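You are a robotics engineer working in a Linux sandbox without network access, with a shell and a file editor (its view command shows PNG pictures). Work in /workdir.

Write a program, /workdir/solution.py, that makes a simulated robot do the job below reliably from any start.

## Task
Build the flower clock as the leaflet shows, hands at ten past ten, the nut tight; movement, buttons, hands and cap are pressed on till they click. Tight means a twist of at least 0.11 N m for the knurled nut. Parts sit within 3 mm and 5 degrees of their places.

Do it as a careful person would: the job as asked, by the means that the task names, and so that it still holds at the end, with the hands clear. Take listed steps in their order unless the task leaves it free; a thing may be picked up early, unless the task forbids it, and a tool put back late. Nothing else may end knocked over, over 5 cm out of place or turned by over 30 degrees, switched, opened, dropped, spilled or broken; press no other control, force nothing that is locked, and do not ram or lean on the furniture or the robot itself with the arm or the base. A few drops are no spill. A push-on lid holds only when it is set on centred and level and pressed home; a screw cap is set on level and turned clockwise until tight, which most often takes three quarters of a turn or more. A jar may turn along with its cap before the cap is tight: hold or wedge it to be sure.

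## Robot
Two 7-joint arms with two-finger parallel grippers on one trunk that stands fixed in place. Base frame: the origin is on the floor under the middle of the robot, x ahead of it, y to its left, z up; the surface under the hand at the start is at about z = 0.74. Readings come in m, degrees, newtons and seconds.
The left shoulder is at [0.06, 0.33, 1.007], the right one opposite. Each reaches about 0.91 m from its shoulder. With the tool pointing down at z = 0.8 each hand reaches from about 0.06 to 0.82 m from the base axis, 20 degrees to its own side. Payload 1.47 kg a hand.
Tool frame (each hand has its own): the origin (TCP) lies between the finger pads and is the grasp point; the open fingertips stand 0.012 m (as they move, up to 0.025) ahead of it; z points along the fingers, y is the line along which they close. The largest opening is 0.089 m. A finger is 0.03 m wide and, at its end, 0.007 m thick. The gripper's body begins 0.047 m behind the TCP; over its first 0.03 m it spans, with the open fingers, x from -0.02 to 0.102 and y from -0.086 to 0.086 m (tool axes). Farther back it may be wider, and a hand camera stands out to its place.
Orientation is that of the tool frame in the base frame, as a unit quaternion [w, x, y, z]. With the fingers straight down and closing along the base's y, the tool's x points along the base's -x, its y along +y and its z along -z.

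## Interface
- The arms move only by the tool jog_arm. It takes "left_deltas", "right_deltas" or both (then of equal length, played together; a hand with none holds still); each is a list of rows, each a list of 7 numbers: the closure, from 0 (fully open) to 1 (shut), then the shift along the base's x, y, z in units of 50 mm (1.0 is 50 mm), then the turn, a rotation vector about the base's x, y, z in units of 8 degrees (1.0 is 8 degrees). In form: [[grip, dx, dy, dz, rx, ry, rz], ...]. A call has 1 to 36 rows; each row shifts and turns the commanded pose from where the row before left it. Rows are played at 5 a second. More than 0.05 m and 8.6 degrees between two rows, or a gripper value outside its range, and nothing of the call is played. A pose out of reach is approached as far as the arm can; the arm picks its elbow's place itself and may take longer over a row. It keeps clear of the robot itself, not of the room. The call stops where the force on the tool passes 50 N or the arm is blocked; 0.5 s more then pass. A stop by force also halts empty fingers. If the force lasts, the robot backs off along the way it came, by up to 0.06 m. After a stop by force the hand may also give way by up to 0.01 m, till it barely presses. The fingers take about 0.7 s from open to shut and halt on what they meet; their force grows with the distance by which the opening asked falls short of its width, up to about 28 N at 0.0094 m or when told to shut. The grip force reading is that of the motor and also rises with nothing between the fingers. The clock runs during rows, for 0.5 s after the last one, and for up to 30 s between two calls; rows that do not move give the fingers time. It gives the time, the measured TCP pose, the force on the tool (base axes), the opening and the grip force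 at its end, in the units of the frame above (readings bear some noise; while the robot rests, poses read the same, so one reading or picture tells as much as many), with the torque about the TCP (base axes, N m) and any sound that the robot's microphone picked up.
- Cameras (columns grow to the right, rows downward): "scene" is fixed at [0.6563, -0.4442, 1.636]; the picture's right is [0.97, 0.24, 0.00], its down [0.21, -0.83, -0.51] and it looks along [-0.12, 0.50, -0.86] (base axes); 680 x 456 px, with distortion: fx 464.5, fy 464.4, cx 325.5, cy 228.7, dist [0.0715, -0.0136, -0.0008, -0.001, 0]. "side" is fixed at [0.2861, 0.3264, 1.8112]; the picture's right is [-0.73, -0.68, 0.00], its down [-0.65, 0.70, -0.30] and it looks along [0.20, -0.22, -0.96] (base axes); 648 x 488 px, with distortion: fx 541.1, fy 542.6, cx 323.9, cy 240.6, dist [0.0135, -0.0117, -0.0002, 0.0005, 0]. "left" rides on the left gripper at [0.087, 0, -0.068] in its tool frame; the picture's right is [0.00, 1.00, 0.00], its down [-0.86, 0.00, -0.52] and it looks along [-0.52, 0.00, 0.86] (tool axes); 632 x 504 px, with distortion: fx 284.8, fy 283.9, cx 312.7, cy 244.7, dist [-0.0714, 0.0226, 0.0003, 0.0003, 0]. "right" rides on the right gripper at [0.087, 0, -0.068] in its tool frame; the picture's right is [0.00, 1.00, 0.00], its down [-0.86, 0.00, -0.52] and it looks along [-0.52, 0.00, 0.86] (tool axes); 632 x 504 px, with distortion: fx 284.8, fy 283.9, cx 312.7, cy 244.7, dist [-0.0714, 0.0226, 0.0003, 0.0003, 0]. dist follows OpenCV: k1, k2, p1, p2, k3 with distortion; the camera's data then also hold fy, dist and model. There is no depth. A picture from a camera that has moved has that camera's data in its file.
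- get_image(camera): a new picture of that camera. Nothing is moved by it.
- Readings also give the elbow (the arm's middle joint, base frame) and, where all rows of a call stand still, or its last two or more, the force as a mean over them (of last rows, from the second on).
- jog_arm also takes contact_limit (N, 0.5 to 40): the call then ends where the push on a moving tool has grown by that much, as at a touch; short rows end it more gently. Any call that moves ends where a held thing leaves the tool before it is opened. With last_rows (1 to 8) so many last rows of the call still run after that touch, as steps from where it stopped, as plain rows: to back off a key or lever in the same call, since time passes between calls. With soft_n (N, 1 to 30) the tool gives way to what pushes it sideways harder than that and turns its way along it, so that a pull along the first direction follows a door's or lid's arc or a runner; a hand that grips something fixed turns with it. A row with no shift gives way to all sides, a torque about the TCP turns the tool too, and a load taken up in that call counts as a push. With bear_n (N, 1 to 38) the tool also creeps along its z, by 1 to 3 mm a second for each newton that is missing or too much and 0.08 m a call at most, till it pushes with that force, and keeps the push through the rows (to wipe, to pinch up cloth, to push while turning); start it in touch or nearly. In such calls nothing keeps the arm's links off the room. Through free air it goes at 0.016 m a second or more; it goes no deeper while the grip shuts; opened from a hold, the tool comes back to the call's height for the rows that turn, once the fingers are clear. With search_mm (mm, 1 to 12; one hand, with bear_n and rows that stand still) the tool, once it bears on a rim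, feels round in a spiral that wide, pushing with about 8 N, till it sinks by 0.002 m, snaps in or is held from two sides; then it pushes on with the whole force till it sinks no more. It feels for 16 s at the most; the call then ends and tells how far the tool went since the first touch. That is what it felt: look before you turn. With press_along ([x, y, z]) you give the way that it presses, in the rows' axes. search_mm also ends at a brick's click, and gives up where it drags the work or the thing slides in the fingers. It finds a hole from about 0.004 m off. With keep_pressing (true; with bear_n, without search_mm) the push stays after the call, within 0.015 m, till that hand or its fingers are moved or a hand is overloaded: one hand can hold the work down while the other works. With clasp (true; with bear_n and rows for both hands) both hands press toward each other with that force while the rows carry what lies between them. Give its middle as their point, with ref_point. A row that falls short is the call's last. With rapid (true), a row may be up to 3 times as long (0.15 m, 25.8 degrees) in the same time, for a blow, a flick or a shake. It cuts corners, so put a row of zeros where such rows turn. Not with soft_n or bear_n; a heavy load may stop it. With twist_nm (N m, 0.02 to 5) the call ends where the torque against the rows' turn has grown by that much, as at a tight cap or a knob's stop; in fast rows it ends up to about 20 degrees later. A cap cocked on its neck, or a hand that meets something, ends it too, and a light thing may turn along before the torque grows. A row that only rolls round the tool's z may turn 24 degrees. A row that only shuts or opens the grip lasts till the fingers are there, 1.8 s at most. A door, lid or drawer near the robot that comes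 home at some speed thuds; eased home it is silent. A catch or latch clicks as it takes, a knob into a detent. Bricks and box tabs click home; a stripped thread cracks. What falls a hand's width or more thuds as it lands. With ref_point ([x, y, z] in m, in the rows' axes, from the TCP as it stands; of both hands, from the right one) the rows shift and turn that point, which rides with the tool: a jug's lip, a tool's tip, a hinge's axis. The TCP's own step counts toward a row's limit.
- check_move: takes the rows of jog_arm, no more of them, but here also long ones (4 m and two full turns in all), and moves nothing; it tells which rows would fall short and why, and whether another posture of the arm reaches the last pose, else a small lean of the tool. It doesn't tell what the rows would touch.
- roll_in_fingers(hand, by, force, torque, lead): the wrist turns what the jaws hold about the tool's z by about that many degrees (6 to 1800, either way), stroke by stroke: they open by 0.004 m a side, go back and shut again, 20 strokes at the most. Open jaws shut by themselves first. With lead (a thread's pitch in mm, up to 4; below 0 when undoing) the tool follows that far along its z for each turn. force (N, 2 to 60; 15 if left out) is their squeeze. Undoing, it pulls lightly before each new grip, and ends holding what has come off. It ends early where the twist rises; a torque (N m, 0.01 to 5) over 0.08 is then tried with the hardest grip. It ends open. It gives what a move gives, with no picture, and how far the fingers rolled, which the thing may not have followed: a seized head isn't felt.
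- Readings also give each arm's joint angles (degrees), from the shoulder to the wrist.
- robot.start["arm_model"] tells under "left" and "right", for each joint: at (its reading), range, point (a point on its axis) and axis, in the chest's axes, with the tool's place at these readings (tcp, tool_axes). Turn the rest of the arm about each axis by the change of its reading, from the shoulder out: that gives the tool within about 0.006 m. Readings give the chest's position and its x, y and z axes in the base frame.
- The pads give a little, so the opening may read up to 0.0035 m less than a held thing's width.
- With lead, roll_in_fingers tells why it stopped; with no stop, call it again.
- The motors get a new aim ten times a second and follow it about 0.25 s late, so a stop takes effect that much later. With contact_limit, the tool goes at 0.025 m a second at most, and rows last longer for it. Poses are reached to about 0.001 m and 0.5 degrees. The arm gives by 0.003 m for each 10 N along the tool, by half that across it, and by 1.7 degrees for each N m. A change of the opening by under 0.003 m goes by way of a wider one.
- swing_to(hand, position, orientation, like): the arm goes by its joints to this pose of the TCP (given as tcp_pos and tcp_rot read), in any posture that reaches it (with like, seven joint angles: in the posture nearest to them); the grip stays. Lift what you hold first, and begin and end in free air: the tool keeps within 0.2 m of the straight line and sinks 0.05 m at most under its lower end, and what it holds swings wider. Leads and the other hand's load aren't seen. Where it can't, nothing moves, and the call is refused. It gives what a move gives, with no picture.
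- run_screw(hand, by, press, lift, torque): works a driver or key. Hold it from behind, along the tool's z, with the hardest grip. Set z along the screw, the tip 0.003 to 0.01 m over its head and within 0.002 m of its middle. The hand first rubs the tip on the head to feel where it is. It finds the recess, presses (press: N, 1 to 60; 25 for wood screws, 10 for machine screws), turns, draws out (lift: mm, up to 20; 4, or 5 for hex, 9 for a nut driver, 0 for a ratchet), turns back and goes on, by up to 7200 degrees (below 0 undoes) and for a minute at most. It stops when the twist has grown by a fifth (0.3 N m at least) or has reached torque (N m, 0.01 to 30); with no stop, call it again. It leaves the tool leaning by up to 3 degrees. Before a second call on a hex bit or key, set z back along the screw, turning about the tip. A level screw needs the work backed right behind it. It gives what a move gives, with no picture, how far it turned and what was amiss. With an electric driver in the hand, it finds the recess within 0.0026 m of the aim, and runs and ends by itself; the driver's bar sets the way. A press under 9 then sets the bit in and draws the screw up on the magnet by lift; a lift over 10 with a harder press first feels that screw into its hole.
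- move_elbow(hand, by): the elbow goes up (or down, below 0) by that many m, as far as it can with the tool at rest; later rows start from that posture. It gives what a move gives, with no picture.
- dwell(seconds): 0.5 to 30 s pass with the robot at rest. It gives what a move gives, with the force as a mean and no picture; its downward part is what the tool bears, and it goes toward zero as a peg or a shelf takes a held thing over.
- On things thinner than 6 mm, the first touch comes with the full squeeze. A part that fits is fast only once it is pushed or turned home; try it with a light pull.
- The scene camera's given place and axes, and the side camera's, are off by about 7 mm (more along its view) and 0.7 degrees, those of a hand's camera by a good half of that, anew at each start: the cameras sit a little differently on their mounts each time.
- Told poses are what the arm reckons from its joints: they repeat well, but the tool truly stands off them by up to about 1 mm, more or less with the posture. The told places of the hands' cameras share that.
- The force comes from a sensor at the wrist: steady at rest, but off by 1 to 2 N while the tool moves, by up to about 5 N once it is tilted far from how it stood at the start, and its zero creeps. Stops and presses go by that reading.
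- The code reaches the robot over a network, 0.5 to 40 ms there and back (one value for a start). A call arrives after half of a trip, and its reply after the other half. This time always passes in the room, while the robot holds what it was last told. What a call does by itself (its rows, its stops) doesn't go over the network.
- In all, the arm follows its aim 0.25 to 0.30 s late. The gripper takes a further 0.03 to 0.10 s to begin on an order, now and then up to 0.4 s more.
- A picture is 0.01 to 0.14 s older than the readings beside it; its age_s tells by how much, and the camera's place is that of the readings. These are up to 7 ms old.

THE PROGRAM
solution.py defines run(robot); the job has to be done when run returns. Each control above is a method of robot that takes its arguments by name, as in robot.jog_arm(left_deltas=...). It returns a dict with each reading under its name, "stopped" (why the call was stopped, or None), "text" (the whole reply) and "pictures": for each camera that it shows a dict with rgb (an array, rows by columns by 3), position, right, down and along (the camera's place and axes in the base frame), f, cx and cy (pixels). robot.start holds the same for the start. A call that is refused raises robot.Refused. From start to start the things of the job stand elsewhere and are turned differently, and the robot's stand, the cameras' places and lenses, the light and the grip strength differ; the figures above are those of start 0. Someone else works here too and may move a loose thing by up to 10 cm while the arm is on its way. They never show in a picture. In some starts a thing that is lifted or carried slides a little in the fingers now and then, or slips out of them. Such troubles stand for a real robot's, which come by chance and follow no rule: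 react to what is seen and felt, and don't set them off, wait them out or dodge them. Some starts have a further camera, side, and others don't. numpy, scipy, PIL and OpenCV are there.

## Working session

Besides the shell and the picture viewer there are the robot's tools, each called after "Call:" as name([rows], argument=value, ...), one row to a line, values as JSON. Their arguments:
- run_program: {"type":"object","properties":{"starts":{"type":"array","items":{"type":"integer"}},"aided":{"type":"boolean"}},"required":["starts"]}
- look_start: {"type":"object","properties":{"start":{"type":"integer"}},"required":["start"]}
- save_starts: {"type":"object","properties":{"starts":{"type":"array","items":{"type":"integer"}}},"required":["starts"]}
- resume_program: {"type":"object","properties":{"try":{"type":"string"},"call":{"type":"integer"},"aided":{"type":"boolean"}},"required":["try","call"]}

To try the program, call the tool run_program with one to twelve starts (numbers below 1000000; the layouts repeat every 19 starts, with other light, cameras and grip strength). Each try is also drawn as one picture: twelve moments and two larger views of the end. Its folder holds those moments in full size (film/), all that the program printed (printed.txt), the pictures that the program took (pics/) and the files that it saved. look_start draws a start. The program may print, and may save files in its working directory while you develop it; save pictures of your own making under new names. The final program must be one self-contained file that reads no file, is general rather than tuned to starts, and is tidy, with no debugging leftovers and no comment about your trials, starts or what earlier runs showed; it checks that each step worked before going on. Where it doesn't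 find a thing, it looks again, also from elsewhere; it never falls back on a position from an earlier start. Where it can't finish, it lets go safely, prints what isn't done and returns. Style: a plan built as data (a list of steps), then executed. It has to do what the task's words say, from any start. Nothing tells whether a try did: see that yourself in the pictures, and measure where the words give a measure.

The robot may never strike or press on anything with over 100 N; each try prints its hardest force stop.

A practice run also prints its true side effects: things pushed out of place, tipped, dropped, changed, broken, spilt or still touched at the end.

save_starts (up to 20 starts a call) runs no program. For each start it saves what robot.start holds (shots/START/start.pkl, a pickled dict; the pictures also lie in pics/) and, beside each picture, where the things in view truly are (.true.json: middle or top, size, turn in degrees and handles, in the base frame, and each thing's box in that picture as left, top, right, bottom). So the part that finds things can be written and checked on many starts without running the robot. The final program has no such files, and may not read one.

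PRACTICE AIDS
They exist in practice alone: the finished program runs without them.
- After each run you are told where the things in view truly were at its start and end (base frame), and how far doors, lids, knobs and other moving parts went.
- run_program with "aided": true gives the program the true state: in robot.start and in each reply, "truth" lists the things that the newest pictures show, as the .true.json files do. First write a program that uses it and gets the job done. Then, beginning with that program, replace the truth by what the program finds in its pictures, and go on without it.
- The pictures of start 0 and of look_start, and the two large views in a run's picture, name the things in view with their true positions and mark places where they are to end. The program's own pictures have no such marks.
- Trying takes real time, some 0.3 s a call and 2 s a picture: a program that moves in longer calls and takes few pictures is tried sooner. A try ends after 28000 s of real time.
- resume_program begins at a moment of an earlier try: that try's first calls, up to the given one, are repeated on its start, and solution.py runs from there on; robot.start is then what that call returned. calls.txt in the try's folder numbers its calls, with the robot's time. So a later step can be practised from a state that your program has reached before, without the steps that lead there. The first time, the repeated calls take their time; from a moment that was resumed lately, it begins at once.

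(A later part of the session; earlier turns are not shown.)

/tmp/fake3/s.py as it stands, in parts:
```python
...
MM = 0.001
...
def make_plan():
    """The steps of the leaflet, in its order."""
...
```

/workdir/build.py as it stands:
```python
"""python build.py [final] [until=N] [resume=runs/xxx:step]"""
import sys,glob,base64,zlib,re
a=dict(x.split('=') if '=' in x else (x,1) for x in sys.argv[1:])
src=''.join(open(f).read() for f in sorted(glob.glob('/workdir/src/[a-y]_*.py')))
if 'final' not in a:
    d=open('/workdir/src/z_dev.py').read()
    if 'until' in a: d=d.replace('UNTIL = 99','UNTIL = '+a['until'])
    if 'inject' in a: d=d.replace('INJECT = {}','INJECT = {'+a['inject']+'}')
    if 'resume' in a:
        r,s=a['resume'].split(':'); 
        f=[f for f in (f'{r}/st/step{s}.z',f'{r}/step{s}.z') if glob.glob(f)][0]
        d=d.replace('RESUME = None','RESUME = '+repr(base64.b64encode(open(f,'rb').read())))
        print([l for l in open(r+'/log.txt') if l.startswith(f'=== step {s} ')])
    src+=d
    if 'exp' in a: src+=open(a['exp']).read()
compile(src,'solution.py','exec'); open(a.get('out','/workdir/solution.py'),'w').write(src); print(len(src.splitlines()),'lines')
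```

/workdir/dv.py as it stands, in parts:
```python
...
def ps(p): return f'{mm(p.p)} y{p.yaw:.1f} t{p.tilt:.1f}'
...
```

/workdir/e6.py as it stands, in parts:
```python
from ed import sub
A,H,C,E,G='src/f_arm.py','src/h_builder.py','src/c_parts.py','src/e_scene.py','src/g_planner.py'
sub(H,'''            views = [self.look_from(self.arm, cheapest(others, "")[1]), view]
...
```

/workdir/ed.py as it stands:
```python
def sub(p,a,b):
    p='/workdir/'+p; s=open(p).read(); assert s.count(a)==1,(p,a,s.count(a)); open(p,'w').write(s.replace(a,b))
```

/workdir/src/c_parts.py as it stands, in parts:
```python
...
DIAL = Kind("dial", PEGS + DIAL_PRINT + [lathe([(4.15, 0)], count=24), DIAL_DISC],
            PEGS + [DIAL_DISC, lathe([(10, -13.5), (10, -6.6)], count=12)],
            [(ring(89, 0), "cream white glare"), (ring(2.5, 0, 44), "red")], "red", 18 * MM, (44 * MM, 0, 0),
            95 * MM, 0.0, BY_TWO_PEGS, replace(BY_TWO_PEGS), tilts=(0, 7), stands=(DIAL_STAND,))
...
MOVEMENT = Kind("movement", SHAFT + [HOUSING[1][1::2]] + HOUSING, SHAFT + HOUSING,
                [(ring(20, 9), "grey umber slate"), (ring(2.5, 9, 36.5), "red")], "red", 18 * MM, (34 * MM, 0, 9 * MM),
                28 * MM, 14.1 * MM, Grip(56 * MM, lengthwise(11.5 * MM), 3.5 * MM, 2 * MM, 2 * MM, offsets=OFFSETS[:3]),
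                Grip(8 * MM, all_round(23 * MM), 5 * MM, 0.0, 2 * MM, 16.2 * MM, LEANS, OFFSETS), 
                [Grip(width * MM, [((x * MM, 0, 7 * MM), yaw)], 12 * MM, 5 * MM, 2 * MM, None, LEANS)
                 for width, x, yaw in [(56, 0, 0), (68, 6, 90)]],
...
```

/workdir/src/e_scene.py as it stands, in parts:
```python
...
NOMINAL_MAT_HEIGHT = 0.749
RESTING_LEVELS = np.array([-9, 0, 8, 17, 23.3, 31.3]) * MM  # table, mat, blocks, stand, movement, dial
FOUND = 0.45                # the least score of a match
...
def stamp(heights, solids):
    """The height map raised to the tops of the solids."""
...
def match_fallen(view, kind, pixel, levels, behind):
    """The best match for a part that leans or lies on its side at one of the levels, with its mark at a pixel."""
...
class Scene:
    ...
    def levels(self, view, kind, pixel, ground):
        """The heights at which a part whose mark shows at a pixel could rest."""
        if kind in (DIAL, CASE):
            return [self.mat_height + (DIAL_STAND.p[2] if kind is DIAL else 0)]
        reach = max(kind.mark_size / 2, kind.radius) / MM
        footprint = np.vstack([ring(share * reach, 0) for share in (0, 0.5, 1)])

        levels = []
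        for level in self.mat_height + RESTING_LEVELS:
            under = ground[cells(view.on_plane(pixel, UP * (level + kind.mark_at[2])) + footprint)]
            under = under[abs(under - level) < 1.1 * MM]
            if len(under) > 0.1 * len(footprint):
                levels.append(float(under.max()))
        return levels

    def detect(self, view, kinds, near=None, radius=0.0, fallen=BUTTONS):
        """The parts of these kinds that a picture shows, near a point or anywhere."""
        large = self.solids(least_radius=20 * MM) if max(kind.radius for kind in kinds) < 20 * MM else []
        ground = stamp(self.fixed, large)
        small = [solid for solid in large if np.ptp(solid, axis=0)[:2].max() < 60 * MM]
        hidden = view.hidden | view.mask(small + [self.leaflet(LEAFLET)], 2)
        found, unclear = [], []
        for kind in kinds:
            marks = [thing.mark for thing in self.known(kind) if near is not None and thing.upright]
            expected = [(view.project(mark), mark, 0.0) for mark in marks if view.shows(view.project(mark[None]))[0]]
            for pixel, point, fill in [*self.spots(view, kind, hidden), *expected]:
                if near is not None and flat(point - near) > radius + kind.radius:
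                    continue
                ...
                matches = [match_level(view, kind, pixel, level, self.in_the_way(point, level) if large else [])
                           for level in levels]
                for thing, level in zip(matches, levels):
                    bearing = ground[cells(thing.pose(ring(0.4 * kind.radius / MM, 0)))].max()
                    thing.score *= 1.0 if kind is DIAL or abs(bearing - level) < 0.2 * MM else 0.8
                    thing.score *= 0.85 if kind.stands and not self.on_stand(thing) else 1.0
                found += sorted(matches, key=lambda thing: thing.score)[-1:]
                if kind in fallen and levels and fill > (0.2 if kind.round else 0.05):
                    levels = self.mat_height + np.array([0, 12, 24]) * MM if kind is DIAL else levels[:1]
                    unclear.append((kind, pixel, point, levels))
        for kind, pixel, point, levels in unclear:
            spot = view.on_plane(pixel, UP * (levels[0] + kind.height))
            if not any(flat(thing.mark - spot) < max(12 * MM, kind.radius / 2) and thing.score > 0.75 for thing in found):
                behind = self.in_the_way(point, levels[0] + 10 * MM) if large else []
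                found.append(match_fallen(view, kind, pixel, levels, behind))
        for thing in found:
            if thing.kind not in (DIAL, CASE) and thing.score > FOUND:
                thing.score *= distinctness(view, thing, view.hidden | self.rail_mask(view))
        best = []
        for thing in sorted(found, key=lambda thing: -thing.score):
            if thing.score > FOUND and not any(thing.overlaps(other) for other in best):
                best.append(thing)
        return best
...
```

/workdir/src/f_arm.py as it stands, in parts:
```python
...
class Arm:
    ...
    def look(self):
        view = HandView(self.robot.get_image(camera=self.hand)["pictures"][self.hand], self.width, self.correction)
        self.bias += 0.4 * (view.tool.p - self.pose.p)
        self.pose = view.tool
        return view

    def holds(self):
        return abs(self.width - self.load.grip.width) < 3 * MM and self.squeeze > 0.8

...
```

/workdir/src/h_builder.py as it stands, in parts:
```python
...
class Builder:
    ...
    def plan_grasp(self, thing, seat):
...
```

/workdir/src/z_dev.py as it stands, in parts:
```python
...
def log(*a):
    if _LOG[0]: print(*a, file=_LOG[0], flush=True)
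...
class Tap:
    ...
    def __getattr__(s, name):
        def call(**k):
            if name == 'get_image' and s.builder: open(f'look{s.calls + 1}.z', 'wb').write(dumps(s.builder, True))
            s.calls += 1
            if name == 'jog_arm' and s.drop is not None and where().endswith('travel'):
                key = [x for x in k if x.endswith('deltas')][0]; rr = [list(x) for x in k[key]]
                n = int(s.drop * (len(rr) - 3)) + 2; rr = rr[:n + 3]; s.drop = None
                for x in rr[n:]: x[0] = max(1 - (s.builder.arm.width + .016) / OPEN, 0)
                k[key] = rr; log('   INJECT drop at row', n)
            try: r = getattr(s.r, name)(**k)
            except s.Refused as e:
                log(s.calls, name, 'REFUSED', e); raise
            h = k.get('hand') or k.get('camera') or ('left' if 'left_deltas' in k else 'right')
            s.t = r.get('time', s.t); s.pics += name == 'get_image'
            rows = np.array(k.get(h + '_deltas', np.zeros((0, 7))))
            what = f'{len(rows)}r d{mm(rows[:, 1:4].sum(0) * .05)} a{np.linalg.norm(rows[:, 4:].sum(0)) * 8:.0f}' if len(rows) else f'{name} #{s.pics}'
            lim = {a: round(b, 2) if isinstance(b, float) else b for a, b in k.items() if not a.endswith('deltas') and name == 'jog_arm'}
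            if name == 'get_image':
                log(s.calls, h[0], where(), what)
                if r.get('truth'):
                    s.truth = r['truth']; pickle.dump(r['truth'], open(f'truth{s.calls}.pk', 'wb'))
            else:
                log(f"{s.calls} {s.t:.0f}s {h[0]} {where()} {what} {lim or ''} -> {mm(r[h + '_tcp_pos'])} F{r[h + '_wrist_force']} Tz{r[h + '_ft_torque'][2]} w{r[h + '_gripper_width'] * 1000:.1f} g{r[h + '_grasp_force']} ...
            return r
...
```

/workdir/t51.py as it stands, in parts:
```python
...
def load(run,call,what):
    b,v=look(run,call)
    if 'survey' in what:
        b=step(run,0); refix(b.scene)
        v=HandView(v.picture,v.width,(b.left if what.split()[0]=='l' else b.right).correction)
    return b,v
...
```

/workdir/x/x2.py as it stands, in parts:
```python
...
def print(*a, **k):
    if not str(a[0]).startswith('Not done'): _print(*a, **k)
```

View /workdir/v/a.png

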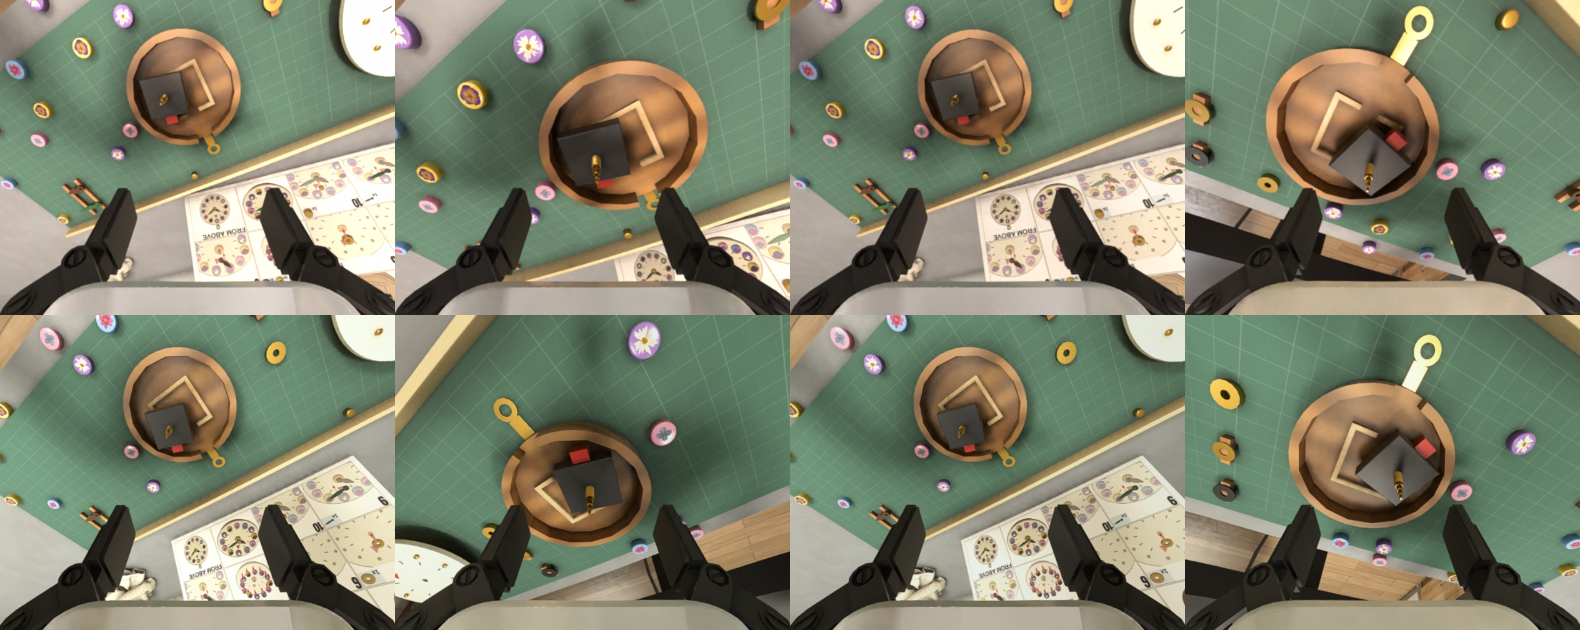

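```bash
cd /workdir && cat > e7.py <<'EOF'
from ed import sub
A,H,C,E,G='src/f_arm.py','src/h_builder.py','src/c_parts.py','src/e_scene.py','src/g_planner.py'
sub(E,'''RESTING_LEVELS = np.array([-9, 0, 8, 17, 23.3, 31.3]) * MM  # table, mat, blocks, stand, movement, dial''',
'''RESTING_LEVELS = np.array([-9, 0, 8, 13.4, 17, 24, 31.3]) * MM  # table, mat, blocks, frame, stand, case, dial''')
sub(E,'''        ground = stamp(self.fixed, large)
''','''        ground = stamp(self.fixed, large or (self.clock.body if self.clock else []))
''')
sub(E,'''abs(under - level) < 1.1 * MM''','''abs(under - level) < 1.4 * MM''')
sub(E,'''if kind is DIAL else levels[:1]
''','''if kind is DIAL else levels
''')
sub(E,'''                thing = ''' if False else '''found.append(match_fallen(view, kind, pixel, levels, behind))''','''found.append(match_fallen(view, kind, pixel, levels[:1] if kind.round else levels, behind))''')
EOF
PYTHONPATH=. python e7.py; cat > t75.py <<'EOF'
from dv import *
import sys
for r in sys.argv[2:]:
    K={'m':MOVEMENT,'d':DIAL}[sys.argv[1]]
    L=[l for l in open(f'runs/{r}/log.txt')]; i=[k for k,l in enumerate(L) if 'INJECT' in l][0]
    cs=[int(l.split()[0]) for l in L[i:] if 'get_image' in l and ('inspect' in l or 'find' in l)][:5]
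    for c in cs:
        b,v=look(r,c); t=[t for t in pickle.load(open(f'runs/{r}/truth{c}.pk','rb')) if K.name in t['name']]
        b.scene.things=[t for t in b.scene.things if t.kind is not K]; ts=b.scene.detect(v,[K],fallen=[K])
        print(r,c,t and (t[0]['centre'],t[0]['tilt'],t[0]['foot_top_z'][0]),[(ps(t.pose),round(float(t.score),2)) for t in ts], ts and (lambda g:g and (g.arm.hand,g.load.grip is K.grip))(b.plan_grasp(ts[0],make_plan()[0].seat)[1]))
EOF
python t75.py m 027_start31 027_start35;  for s in 30 32 33 34 36 37; do grep -E "INJECT|inspect [0-9.]*s|=== step" runs/027_start$s/log.txt | grep -A1 INJECT | grep inspect | sed 's/.*-> //' | tr '\n' '|'; echo; done; X="seen_at|travel|swing|see_clock" W=200 ./L 027_start35 "would not|nothing" 3 3; grep -v get_image runs/027_start35/log.txt | tail -75 | head -40 | cut -c1-170 | grep -v -E "travel|swing"
```

```text
027_start31 47 ([0.538, -0.004, 0.788], 0, 0.763) [('(533.3 -2.5 762.8) y-15.2 t0.0', 0.85)] ('right', False)
027_start31 57 ([0.538, -0.004, 0.788], 0, 0.763) [('(532.9 -2.3 762.9) y-15.0 t0.0', 0.91)] ('right', False)
027_start31 59 ([0.538, -0.004, 0.788], 0, 0.763) [('(533.6 -1.9 763.2) y-15.2 t0.0', 0.8)] ('right', True)
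027_start31 66 ([0.538, -0.004, 0.788], 0, 0.763) [('(533.2 -2.5 763.0) y-15.0 t0.0', 0.89)] ('right', False)
027_start31 76 ([0.538, -0.004, 0.788], 0, 0.763) [('(532.2 -2.1 763.2) y-15.1 t0.0', 0.67)] ('right', False)
027_start35 36 ([0.656, -0.055, 0.788], 0, 0.763) [('(650.2 -54.4 761.9) y-20.6 t0.0', 0.89)] ('right', True)
027_start35 46 ([0.656, -0.055, 0.788], 0, 0.763) [('(649.7 -54.7 762.0) y-20.4 t0.0', 0.91)] ('right', True)
027_start35 48 ([0.656, -0.055, 0.788], 0, 0.763) [('(655.5 -56.0 756.8) y-20.4 t0.0', 0.46)] ('right', False)
027_start35 51 ([0.656, -0.055, 0.788], 0, 0.763) [] []
027_start35 54 ([0.656, -0.055, 0.788], 0, 0.763) [('(650.3 -52.6 761.9) y-20.3 t0.0', 0.92)] ('right', True)
movement (584.4 -21.2 762.7) y77.4 t27.9 s0.68|dial (650.5 372.2 778.2) y35.1 t0.0 s1.00|
movement (596.0 -112.9 749.8) y82.4 t0.0 s0.73|dial (601.8 316.3 779.5) y35.6 t0.0 s1.00|
movement (526.3 -172.1 748.5) y95.0 t0.0 s0.75|dial (498.4 315.8 779.0) y35.4 t0.0 s0.99|
movement (525.5 -41.8 749.7) y-141.2 t0.0 s0.91|dial (501.3 422.7 779.5) y34.4 t0.0 s1.00|
movement (717.8 -134.9 750.2) y45.6 t0.0 s0.93|dial (649.9 366.2 779.2) y33.9 t0.0 s1.00|
movement (562.8 -210.3 748.6) y61.6 t0.0 s0.73|None|
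510 1086s l take.grasp.move 3r d(-0.6 0.1 -37.4) a0  -> (652.3 -50.0 806.4) F[1.0, 0.7, 0.1] Tz-0.02 w68.0 g0.0 q33,22  
511 1088s l take.grasp.feel 8r d(0.1 -0.0 -13.0) a0 {'contact_limit': 2.0} -> (651.9 -50.4 793.9) F[1.1, 0.8, 0.2] Tz-0.01 w68.0 g0.0 q32,22  
512 1089s l take.grasp.close_on 1r d(0.0 0.0 0.0) a0  -> (652.0 -50.3 794.2) F[1.2, 0.6, 0.2] Tz-0.02 w56.5 g27.5 q32,22  
   see_load 0.2s: True d(-0.2 0.2 -0.6) t0.5 y0.5 world (640.9 -30.7 816.7) y0.3 t0.8 [3.9, 0.46, 0.44, 0.0]
   see_clock 0.0s: True (644.1 -28.1 749.4) y0.1 t0.0 [sup 0.80 n858 b0.13]
   gap 0.0s: 58.3 off (-3.2 -2.6 58.3)
515 1095s l _br.bring.feel 13r d(3.2 2.6 -51.4) a0 {'contact_limit': 2.0} -> (642.6 -28.7 794.3) F[0.8, 0.5, 0.0] Tz-0.02 w56.5 g27.9 q28,43 stopped in row 13 (left hand)
516 1096s l _br.bring.shift 2r d(0.0 0.0 3.0) a0  -> (642.8 -28.7 797.9) F[1.2, 0.6, -0.2] Tz-0.01 w56.5 g28.0 q28,43  
   see_load 0.2s: True d(-0.2 0.2 -0.6) t0.5 y0.5 world (643.8 -28.1 768.3) y0.2 t0.8 [3.0, 0.39, 0.39, 0.0]
   see_clock 0.0s: True (644.0 -28.2 749.5) y0.2 t0.1 [sup 0.78 n890 b0.12]
518 1097s l lower.line_up.move 2r d(-0.2 0.1 -0.0) a1  -> (642.8 -28.4 797.7) F[0.9, 0.4, 0.0] Tz-0.01 w56.5 g27.8 q28,43  
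   see_load 0.2s: True d(-0.2 0.2 -0.6) t0.5 y0.5 world (644.5 -27.7 768.2) y0.2 t0.3 [5.2, 0.39, 0.37, 0.0]
   see_clock 0.0s: True (644.2 -28.1 749.6) y0.2 t0.1 [sup 0.78 n894 b0.12]
   gap 0.0s: 9.6 off (0.2 0.3 9.6)
520 1099s l lower.settles.feel 10r d(-0.2 -0.3 -14.6) a0 {'contact_limit': 3} -> (642.1 -28.7 792.4) F[1.5, 0.4, 0.7] Tz0.0 w56.5 g28.0 q28,43 stopped in row 6 (left hand
   gap 0.0s: 4.3 off (-0.6 -0.1 4.3)
521 1100s l lower.wiggle.shift 2r d(-0.3 0.2 -1.6) a0  -> (642.1 -28.7 792.3) F[1.1, 0.9, 2.3] Tz-0.02 w56.5 g27.9 q28,43  
522 1107s l lower.wiggle.weave 32r d(-0.0 0.0 0.0) a0 {'contact_limit': 5} -> (641.7 -28.3 792.1) F[0.3, 1.6, 3.8] Tz-0.05 w56.5 g28.3 q28,43  
   gap 0.0s: 4.0 off (-1.0 0.3 4.0)
523 1108s l lower.settles.feel 6r d(0.0 0.0 -9.0) a0 {'contact_limit': 3} -> (641.7 -28.2 792.1) F[1.8, 0.6, 2.2] Tz-0.01 w56.5 g27.6 q28,43 stopped in row 3 (left hand):
   gap 0.0s: 4.0 off (-1.1 0.4 4.0)
524 1109s l lower.caught.ease.shift 2r d(0.2 -0.1 1.1) a0  -> (642.1 -29.2 792.4) F[1.5, 0.5, 0.0] Tz-0.01 w56.5 g27.6 q28,43  
525 1111s l lower.caught 4r d(0.0 0.0 3.0) a0  -> (642.2 -28.8 795.8) F[1.2, 0.4, 0.1] Tz-0.01 w56.5 g28.1 q28,43  
526 1112s l lower.caught.shift 2r d(0.0 0.0 -3.0) a0  -> (642.1 -28.7 792.6) F[1.2, 0.7, -0.4] Tz-0.01 w56.5 g28.0 q28,43  
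   see_load 0.2s: True d(0.4 0.5 -1.2) t0.6 y0.7 world (644.5 -28.4 764.0) y0.3 t0.4 [2.0, 0.44, 0.41, 0.0]
   see_clock 0.0s: True (644.4 -28.1 749.8) y0.1 t0.2 [sup 0.78 n852 b0.12]
   gap 0.0s: 5.2 off (0.1 -0.3 5.2)
528 1113s l lower.settles.feel 8r d(-0.1 0.3 -10.2) a0 {'contact_limit': 3} -> (642.2 -29.1 792.2) F[1.0, 0.6, 0.9] Tz-0.01 w56.5 g27.5 q28,43 stopped in row 4 (left hand
   gap 0.0s: 4.6 off (0.1 -0.8 4.6)
529 1114s l lower.wiggle.shift 2r d(-0.3 0.2 -1.6) a0  -> (642.3 -28.6 792.1) F[0.7, 1.2, 2.6] Tz0.0 w56.5 g28.0 q28,43  
530 1121s l lower.wiggle.weave 32r d(-0.0 -0.0 0.0) a0 {'contact_limit': 5} -> (642.4 -27.9 791.9) F[1.0, 1.4, 4.5] Tz-0.03 w56.5 g27.8 q28,43  
   gap 0.0s: 4.3 off (0.3 0.5 4.3)
531 1122s l lower.settles.feel 6r d(0.0 0.0 -9.3) a0 {'contact_limit': 3} -> (642.4 -27.9 792.0) F[1.4, 0.4, 1.6] Tz0.0 w56.5 g27.5 q28,43 stopped in row 3 (left hand): t
   gap 0.0s: 4.4 off (0.3 0.5 4.4)
532 1123s l lower.caught.ease.shift 2r d(0.1 -0.1 0.8) a0  -> (642.1 -28.7 792.2) F[1.5, 1.6, 0.8] Tz-0.01 w56.5 g27.6 q28,43  
533 1124s l lower.caught 4r d(0.0 0.0 3.0) a0  -> (642.2 -28.5 794.9) F[1.2, 0.5, -0.7] Tz-0.01 w56.5 g27.9 q28,43  
534 1126s l lower.caught.shift 2r d(0.0 0.0 -3.0) a0  -> (642.0 -28.7 792.7) F[1.1, 1.0, 0.0] Tz-0.01 w56.5 g28.1 q28,43  
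   see_load 0.2s: True d(0.4 0.5 -1.2) t0.6 y0.7 world (644.2 -28.2 763.7) y0.3 t0.1 [4.3, 0.44, 0.37, 0.0]
```

```bash
cd /workdir && for s in 30 32 33 34 36; do grep -A1 INJECT runs/027_start$s/log.txt | tail -2 | cut -c1-150; done;  sed -n '/=== step 2/,$p' runs/027_start37/log.txt | grep -E "INJECT|inspect [0-9]|plan_gr|set_down|TROUB|gap|seen_at" | cut -c1-190
```

```text
   INJECT drop at row 2
122 226s l _br.bring.go.travel 5r d(-0.1 -36.9 50.6) a5  -> (581.1 327.9 845.9) F[0.0, 0.4, 0.2] Tz-0.01 w88.7 g0.0 q23,7  
   INJECT drop at row 4
91 163s l _br.bring.go.travel 7r d(-10.3 -111.0 51.1) a15  -> (535.3 166.8 845.7) F[-0.2, -0.1, -0.1] Tz0.0 w88.8 g0.1 q26,46  
   INJECT drop at row 3
92 172s l _br.bring.go.travel 6r d(-6.2 -73.9 50.8) a10  -> (438.0 205.0 845.2) F[0.3, -0.1, 0.1] Tz0.0 w88.8 g0.1 q28,42  
   INJECT drop at row 4
97 178s l _br.bring.go.travel 7r d(11.6 -115.9 49.9) a13  -> (508.3 374.0 844.9) F[0.2, 0.0, 0.3] Tz-0.01 w88.7 g0.1 q-27,-107  
   INJECT drop at row 4
101 181s l _br.bring.go.travel 7r d(11.4 -116.1 51.4) a13  -> (658.2 323.8 846.1) F[-0.1, -0.1, -0.3] Tz0.0 w88.8 g0.1 q6,-96  
   plan_grasp 0.0s: dial (600.6 320.5 779.2) y35.1 t0.0 s1.00: left grip (543.1 280.1 795.2) yaw -145 lean 0 in(70.4 0.0 16.0) ground True play 0.0035
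   inspect 0.2s: dial (600.6 320.5 779.2) y35.1 t0.0 s1.00 -> None
   plan_grasp 0.0s: dial (600.7 320.5 779.3) y35.1 t0.0 s1.00: left grip (594.5 390.6 795.3) yaw 95 lean 0 in(70.3 -0.0 16.0) ground True play 0.0035
   inspect 0.3s: dial (600.7 320.5 779.3) y35.1 t0.0 s1.00 -> dial (600.4 320.4 778.9) y35.0 t0.0 s1.00
   plan_grasp 0.0s: dial (600.4 320.4 778.9) y35.0 t0.0 s1.00: left grip (594.2 390.5 794.9) yaw 95 lean 0 in(70.4 -0.0 16.0) ground True play 0.0035
   INJECT drop at row 6
   seen_at 0.1s: dial (591.6 21.5 781.8) y0.4 t0.1 s0.03 miss (0.5 0.5 0.7) y0.4 t0.0 [sup 0.11 n752 b0.06]
   seen_at 0.0s: dial (590.6 21.9 786.2) y0.7 t0.1 s0.03 miss (-0.5 0.9 5.1) y0.6 t0.0 [sup 0.13 n752 b-0.37]
   seen_at 0.0s: dial (590.8 20.6 787.3) y-0.5 t0.1 s0.03 miss (-0.3 -0.5 6.2) y-0.5 t0.0 [sup 0.13 n760 b0.15]
   seen_at 0.0s: dial (591.5 20.8 793.6) y0.2 t0.1 s0.03 miss (0.3 -0.2 12.4) y0.1 t0.0 [sup 0.11 n774 b0.03]
   seen_at 0.0s: dial (591.5 21.6 797.5) y0.5 t0.1 s0.04 miss (0.4 0.6 16.4) y0.4 t0.0 [sup 0.11 n777 b0.01]
   seen_at 0.0s: dial (590.4 22.1 802.4) y-0.2 t0.1 s0.03 miss (-0.7 1.0 21.2) y-0.2 t0.0 [sup 0.13 n789 b-0.42]
   seen_at 0.1s: dial (591.0 20.9 782.7) y-0.1 t0.1 s0.03 miss (-0.2 -0.2 1.5) y-0.1 t0.0 [sup 0.13 n742 b-0.17]
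   seen_at 0.0s: dial (590.3 20.8 783.2) y0.1 t0.1 s0.03 miss (-0.8 -0.2 2.1) y0.1 t0.0 [sup 0.13 n746 b-0.08]
   seen_at 0.0s: dial (591.3 21.2 790.1) y0.2 t0.1 s0.03 miss (0.2 0.2 9.0) y0.2 t0.0 [sup 0.13 n750 b-0.01]
   seen_at 0.0s: dial (591.4 20.7 793.1) y0.2 t0.1 s0.04 miss (0.2 -0.3 12.0) y0.1 t0.0 [sup 0.15 n747 b-0.16]
   seen_at 0.0s: dial (590.3 20.7 795.9) y0.2 t0.1 s0.03 miss (-0.8 -0.4 14.7) y0.2 t0.0 [sup 0.13 n754 b-0.08]
   seen_at 0.0s: dial (590.9 20.2 800.6) y0.7 t0.1 s0.04 miss (-0.3 -0.8 19.4) y0.6 t0.0 [sup 0.14 n763 b-0.18]
   seen_at 0.0s: dial (591.4 21.7 781.8) y0.2 t0.1 s0.03 miss (0.3 0.6 0.6) y0.2 t0.0 [sup 0.12 n751 b0.10]
   seen_at 0.0s: dial (590.8 22.2 786.3) y0.6 t0.1 s0.03 miss (-0.3 1.1 5.2) y0.5 t0.0 [sup 0.11 n751 b-0.43]
   seen_at 0.0s: dial (590.9 20.6 787.3) y-0.7 t0.1 s0.03 miss (-0.2 -0.4 6.1) y-0.8 t0.0 [sup 0.13 n760 b0.12]
   seen_at 0.0s: dial (591.6 21.5 794.6) y-0.3 t0.1 s0.04 miss (0.4 0.5 13.4) y-0.3 t0.0 [sup 0.11 n772 b0.07]
   seen_at 0.0s: dial (591.6 21.4 798.0) y1.2 t0.1 s0.05 miss (0.4 0.4 16.8) y1.2 t0.0 [sup 0.13 n779 b-0.03]
   seen_at 0.0s: dial (590.6 21.9 802.7) y0.2 t0.1 s0.03 miss (-0.6 0.8 21.6) y0.2 t0.0 [sup 0.14 n789 b-0.35]
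   plan_grasp 0.0s: dial (599.0 241.3 776.0) y25.8 t7.7 s0.83: left CARRY (535.8 208.8 788.2) yaw -154 lean 8 in(70.2 0.2 16.0) ground True play 0.0035
   inspect 2.1s: dial (599.0 241.3 776.0) y25.8 t7.7 s0.83 -> None
   plan_grasp 0.0s: dial (597.9 241.2 775.4) y25.9 t7.8 s0.90: left CARRY (637.3 297.2 798.9) yaw 56 lean 8 in(70.6 -0.2 16.0) ground True play 0.0035
   inspect 1.8s: dial (597.9 241.2 775.4) y25.9 t7.8 s0.90 -> dial (597.6 240.9 775.1) y25.9 t7.8 s0.90
   plan_grasp 0.0s: dial (597.6 240.9 775.1) y25.9 t7.8 s0.90: left CARRY (637.0 296.8 798.5) yaw 56 lean 8 in(70.6 -0.2 16.0) ground True play 0.0035
130 240s l take.set_down.go.travel 9r d(-18.3 92.3 47.8) a21  -> (620.1 389.4 845.6) F[-0.1, 0.3, -0.4] Tz0.0 w78.0 g27.7 q-1,-111  
131 l take.set_down.look get_image #40
132 241s l take.set_down.move 3r d(0.4 -0.7 -30.1) a0  -> (620.4 387.9 815.2) F[-0.3, -0.2, -0.9] Tz0.01 w78.0 g28.5 q-1,-112  
133 244s l take.set_down.feel 10r d(0.0 0.0 -26.0) a0 {'contact_limit': 2.0} -> (621.0 388.4 796.1) F[0.0, 0.2, 0.6] Tz0.02 w78.0 g27.4 q-1,-112 stopped in row 9 (left hand): the force on th
134 245s l take.set_down.release.open_to 1r d(0.0 0.0 0.0) a0  -> (620.5 388.1 795.7) F[-0.3, -0.1, 0.2] Tz0.0 w84.8 g0.1 q-1,-111  
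   plan_grasp 0.0s: dial (601.9 320.1 780.1) y45.0 t0.0 s2.00: left grip (583.7 388.1 796.1) yaw 105 lean 0 in(70.4 0.0 16.0) ground True play 0.0035
   inspect 0.2s: dial (601.9 320.1 780.1) y45.0 t0.0 s2.00 -> dial (601.9 320.1 779.0) y45.1 t0.0 s1.00
   plan_grasp 0.0s: dial (601.9 320.1 779.0) y45.1 t0.0 s1.00: left grip (583.5 388.0 795.0) yaw 105 lean 0 in(70.4 -0.0 16.0) ground True play 0.0035
   gap 0.0s: 48.2 off (0.1 0.4 48.2)
   gap 0.0s: 22.9 off (0.8 -0.1 22.9)
   gap 0.0s: -0.2 off (-0.4 0.2 -0.2)
   seen_at 0.0s: dial (589.3 21.6 781.2) y0.0 t0.1 s1.00 miss (-0.4 0.3 0.4) y-0.0 t0.0 [sup 1.00 n580 b-0.10]
```

```bash
cd /workdir && grep -h "left the tool" runs/0{19,20,21,22,23,24,27}*/log.txt | sed -E 's/ F\[.*stopped in/ /' | cut -c1-130; cat > e8.py <<'EOF'
from ed import sub
sub('src/z_dev.py','''n = int(s.drop * (len(rr) - 3)) + 2; rr = rr[:n + 3]; s.drop = None''','''n = int(s.drop * (len(rr) - 2)) + 4; rr = (rr + [[rr[0][0]] + [0] * 6 for _ in range(5)])[:min(n + 2, 36)]; n = len(rr) - 2; s.drop = None''')
EOF
PYTHONPATH=. python e8.py; python build.py inject=0:.5,2:1,4:.5,5:.3,6:.3,7:.3,8:.3,9:.3,10:.3,11:.3,12:.3,13:.3,14:.3,15:.3,16:.3,17:.8,18:.8,19:.8
```

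```text
93 162s l lower.settles.feel 9r d(0.1 -0.4 -12.2) a0 {'contact_limit': 2.0} -> (543.1 119.4 808.6)  row 6 (left hand): the held th
77 136s l bring.go.travel 13r d(31.2 -309.7 51.0) a35  -> (494.9 489.8 844.7)  row 5 (left hand): the held thing left the tool;  
117 194s l bring.go.travel 10r d(49.6 -145.2 62.2) a1  -> (441.9 264.7 807.0)  row 4 (left hand): the held thing left the tool;  
74 133s l bring.go.travel 11r d(89.3 120.5 67.8) a41  -> (508.3 3.3 845.3)  row 7 (left hand): the held thing left the tool;  
35 61s l _exp.go.travel 6r d(0.0 0.0 65.0) a0  -> (494.9 264.6 820.6)  row 4 (left hand): the held thing left the tool;  
43 72s l _exp.go.travel 6r d(0.0 0.0 65.6) a0  -> (492.7 265.9 816.0)  row 4 (left hand): the held thing left the tool;  
50 82s l _exp.go.travel 6r d(0.0 0.0 64.5) a0  -> (488.8 266.6 818.0)  row 4 (left hand): the held thing left the tool;  
46 74s l _exp.go.travel 6r d(0.0 0.0 65.3) a0  -> (547.2 164.0 818.2)  row 4 (left hand): the held thing left the tool;  
52 84s l _exp 2r d(0.0 0.0 0.0) a0  -> (541.2 166.0 783.5)  row 2 (left hand): the held thing left the tool;  
60 95s l _exp.go.travel 6r d(0.0 0.0 66.4) a0  -> (544.0 164.7 825.1)  row 5 (left hand): the held thing left the tool;  
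68 106s l _exp.go.travel 6r d(0.0 0.0 65.5) a0  -> (540.7 167.7 819.7)  row 4 (left hand): the held thing left the tool;  
127 191s l _exp.go.travel 6r d(0.0 0.0 65.9) a0  -> (574.0 -111.6 791.0)  row 3 (left hand): the held thing left the tool;  
144 215s l _exp 2r d(0.0 0.0 0.0) a0  -> (576.3 -108.9 775.8)  row 2 (left hand): the held thing left the tool;  
35 66s l _exp.go.travel 6r d(0.0 0.0 62.5) a0  -> (544.3 164.5 804.1)  row 3 (left hand): the held thing left the tool;  
43 78s l _exp.go.travel 6r d(0.0 0.0 65.3) a0  -> (544.9 164.3 813.5)  row 4 (left hand): the held thing left the tool;  
49 88s l _exp 2r d(0.0 0.0 0.0) a0  -> (534.7 166.9 783.6)  row 2 (left hand): the held thing left the tool;  
100 163s l _exp.go.travel 6r d(0.0 0.0 66.8) a0  -> (510.5 -136.6 789.6)  row 3 (left hand): the held thing left the tool;  
376 647s r bring.go.travel 15r d(-72.4 352.1 67.1) a32  -> (578.4 -84.9 843.8)  row 14 (right hand): the held thing left the tool 
471 788s r bring.go.travel 16r d(-51.1 387.9 67.1) a62  -> (565.3 77.3 844.5)  row 15 (right hand): the held thing left the tool 
392 615s r bring.go.travel 18r d(-98.5 461.8 67.8) a28  -> (562.6 63.0 845.6)  row 18 (right hand): the held thing left the tool 
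100 160s l bring.go.travel 17r d(-10.3 -144.9 68.1) a90  -> (500.1 235.8 843.9)  row 9 (left hand): the held thing left the tool; 
410 638s r bring.go.travel 14r d(-129.3 273.5 59.5) a31  -> (484.4 119.7 841.6)  row 14 (right hand): the held thing left the tool
51 88s l _exp.after.shift 9r d(0.0 0.0 15.0) a0  -> (426.4 222.2 776.1)  row 6 (left hand): the held thing left the tool;  
61 100s l _exp.after.shift 9r d(0.0 0.0 15.0) a0  -> (424.4 223.5 776.2)  row 9 (left hand): the held thing left the tool;  
49 108s l let_go.set_down.go.travel 12r d(-85.3 -241.2 53.8) a1  -> (477.7 -13.9 845.3)  row 11 (left hand): the held thing left t
874 1764s l _exp.after.shift 9r d(0.0 0.0 15.0) a0  -> (427.4 271.5 776.2)  row 6 (left hand): the held thing left the tool;  
108 207s l lower.weave 36r d(-0.8 -0.8 -1.6) a0 {'contact_limit': 3.5} -> (643.0 69.6 808.3)  row 21 (left hand): the held thing l
2056 lines
```

```bash
cd /workdir && f=$(grep -l "lower.weave.*left the tool" runs/027*/log.txt); echo $f; r=$(basename $(dirname $f)); X="travel|swing" W=170 ./L $r "lower.weave.*left the" 8 12; for s in 30 32 33 34 36 37; do sed -n '/=== step 1/,/=== step 2/p' runs/027_start$s/log.txt | grep -E "weave|gap|see_load" | tail -7 | sed -E 's/.*(weave) .*F(\[[^]]*\]).*q[-0-9,]*(.{0,22}).*/\1 \2 \3/; s/ *gap [0-9.]*s: ([-0-9.]*) .*/gap \1/; s/.*see_load.*: (\S*) d(\(.*\)) (t[0-9.]*) y.*/\2\3/' | tr '\n' '|'; echo; done
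```

```text
runs/027_start30/log.txt
gap 48.1|(-0.7 -0.0 0.3)t0.1|gap 17.7|weave [-0.1, 0.3, 0.0]   |weave [-0.1, 0.6, 0.4]  stopped in row 21 (le|gap 15.3|gap 5.1|
(-1.1 -0.1 -0.1)t0.1|gap 16.9|weave [0.0, 0.0, -0.2]   |weave [0.1, -0.4, 0.2]   |weave [0.2, -0.3, -0.2]   |gap 13.1|gap 6.0|
(-0.8 0.0 -0.1)t0.4|gap 17.7|weave [-0.1, 0.0, -0.1]   |weave [-0.5, -0.4, 0.5]   |weave [-0.3, 0.0, -0.3]   |gap 12.8|gap 8.6|
(-0.2 -0.0 -0.0)t0.2|gap 18.1|weave [-0.8, -1.1, -0.1]   |weave [-0.1, -0.4, -0.1]   |weave [-0.1, -0.2, 0.1]   |gap 13.2|gap 6.7|
(-1.1 -0.0 0.1)t0.3|gap 16.9|weave [-0.3, -0.7, -0.4]   |weave [-0.1, 0.0, -0.4]   |weave [0.0, 0.1, -0.4]   |gap 13.6|gap 6.8|
(-0.4 -0.1 0.1)t0.2|gap 17.5|weave [0.4, 0.1, 0.0]   |weave [0.3, -0.1, -0.3]   |weave [0.0, -0.2, 0.0]   |gap 13.3|gap 6.6|
```

```bash
cd /workdir && sed -n '/=== step 1/,/=== step 2/p' runs/027_start30/log.txt | grep -v get_image | tail -18 | cut -c1-250; grep "lower.weave.*left the tool" runs/027*/log.txt | cut -c130-400
```

```text
   see_load 0.1s: True d(-0.3 -0.1 -0.1) t0.2 y-0.0 world (640.6 68.6 819.3) y-0.1 t0.3 [0.7, 0.86, 0.85, 0.0]
   see_clock 0.0s: True (642.1 71.5 748.1) y-0.1 t0.1 [sup 0.80 n1131 b0.10]
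   gap 0.0s: 48.1 off (-1.5 -2.8 48.1)
104 194s l _br.bring.feel 9r d(1.5 2.8 -30.4) a0 {'contact_limit': 2.0} -> (643.2 70.4 810.8) F[-0.2, 0.2, 0.3] Tz0.0 w24.8 g3.3 q21,49  
   see_load 0.1s: True d(-0.7 -0.0 0.3) t0.1 y0.0 world (642.0 71.7 788.9) y-0.1 t0.1 [0.7, 0.87, 0.89, 0.0]
   see_clock 0.1s: True (642.0 71.5 748.1) y-0.1 t0.1 [sup 0.79 n1141 b0.15]
   gap 0.0s: 17.7 off (0.1 0.3 17.7)
106 195s l lower.shift 2r d(-0.1 -0.3 -0.0) a0  -> (643.2 70.3 811.0) F[0.1, 0.3, 0.5] Tz0.0 w24.8 g3.2 q21,49  
107 203s l lower.weave 36r d(0.8 0.8 -2.0) a0 {'contact_limit': 3.5} -> (644.1 71.1 808.9) F[-0.1, 0.3, 0.0] Tz0.0 w23.9 g1.1 q21,49  
108 207s l lower.weave 36r d(-0.8 -0.8 -1.6) a0 {'contact_limit': 3.5} -> (643.0 69.6 808.3) F[-0.1, 0.6, 0.4] Tz0.0 w23.9 g1.0 q21,49 stopped in row 21 (left hand): the held thing left the tool; 
   gap 0.0s: 15.3 off (0.2 -0.7 15.3)
109 209s l lower.settles.feel 10r d(0.0 0.0 -16.6) a0 {'contact_limit': 2.0} -> (643.3 69.3 798.1) F[0.0, 0.4, 0.7] Tz0.0 w23.9 g1.0 q20,49 stopped in row 8 (left hand): the force on the tool changed  
   gap 0.0s: 5.1 off (0.4 -1.0 5.1)
110 210s l release.open_to 1r d(0.0 0.0 0.0) a0  -> (643.2 69.4 798.0) F[-0.1, 0.4, 0.4] Tz0.0 w32.8 g0.1 q20,49  
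111 212s l on_seat.go.travel 5r d(0.0 0.0 43.6) a0  -> (643.2 69.9 841.8) F[-0.1, 0.3, 0.3] Tz-0.01 w32.8 g0.1 q21,48  
   see_clock 0.1s: True (642.4 71.1 748.1) y-0.1 t0.1 [sup 0.79 n1123 b0.11]
   seen_at 0.0s: rubber washer (642.5 70.7 771.9) y-0.1 t0.1 s1.00 miss (0.0 -0.4 0.8) y-0.0 t0.0 [sup 1.00 n53 b-0.06]
=== step 2 dial after call 112
, 0.4] Tz0.0 w23.9 g1.0 q21,49 stopped in row 21 (left hand): the held thing left the tool; 
```

```bash
cd /workdir && cat > e9.py <<'EOF'
from ed import sub
sub('src/f_arm.py','''        return abs(self.width - self.load.grip.width) < 3 * MM and self.squeeze > 0.8''','''        lost = "left the tool" in str(self.stopped)
        return abs(self.width - self.load.grip.width) < 3 * MM and self.squeeze > 0.8 and not lost''')
EOF
PYTHONPATH=. python e9.py; python build.py inject=0:.5,2:1,4:.5,5:.3,6:.3,7:.3,8:.3,9:.3,10:.3,11:.3,12:.3,13:.3,14:.3,15:.3,16:.3,17:.8,18:.8,19:.8
```

```text
2057 lines
```

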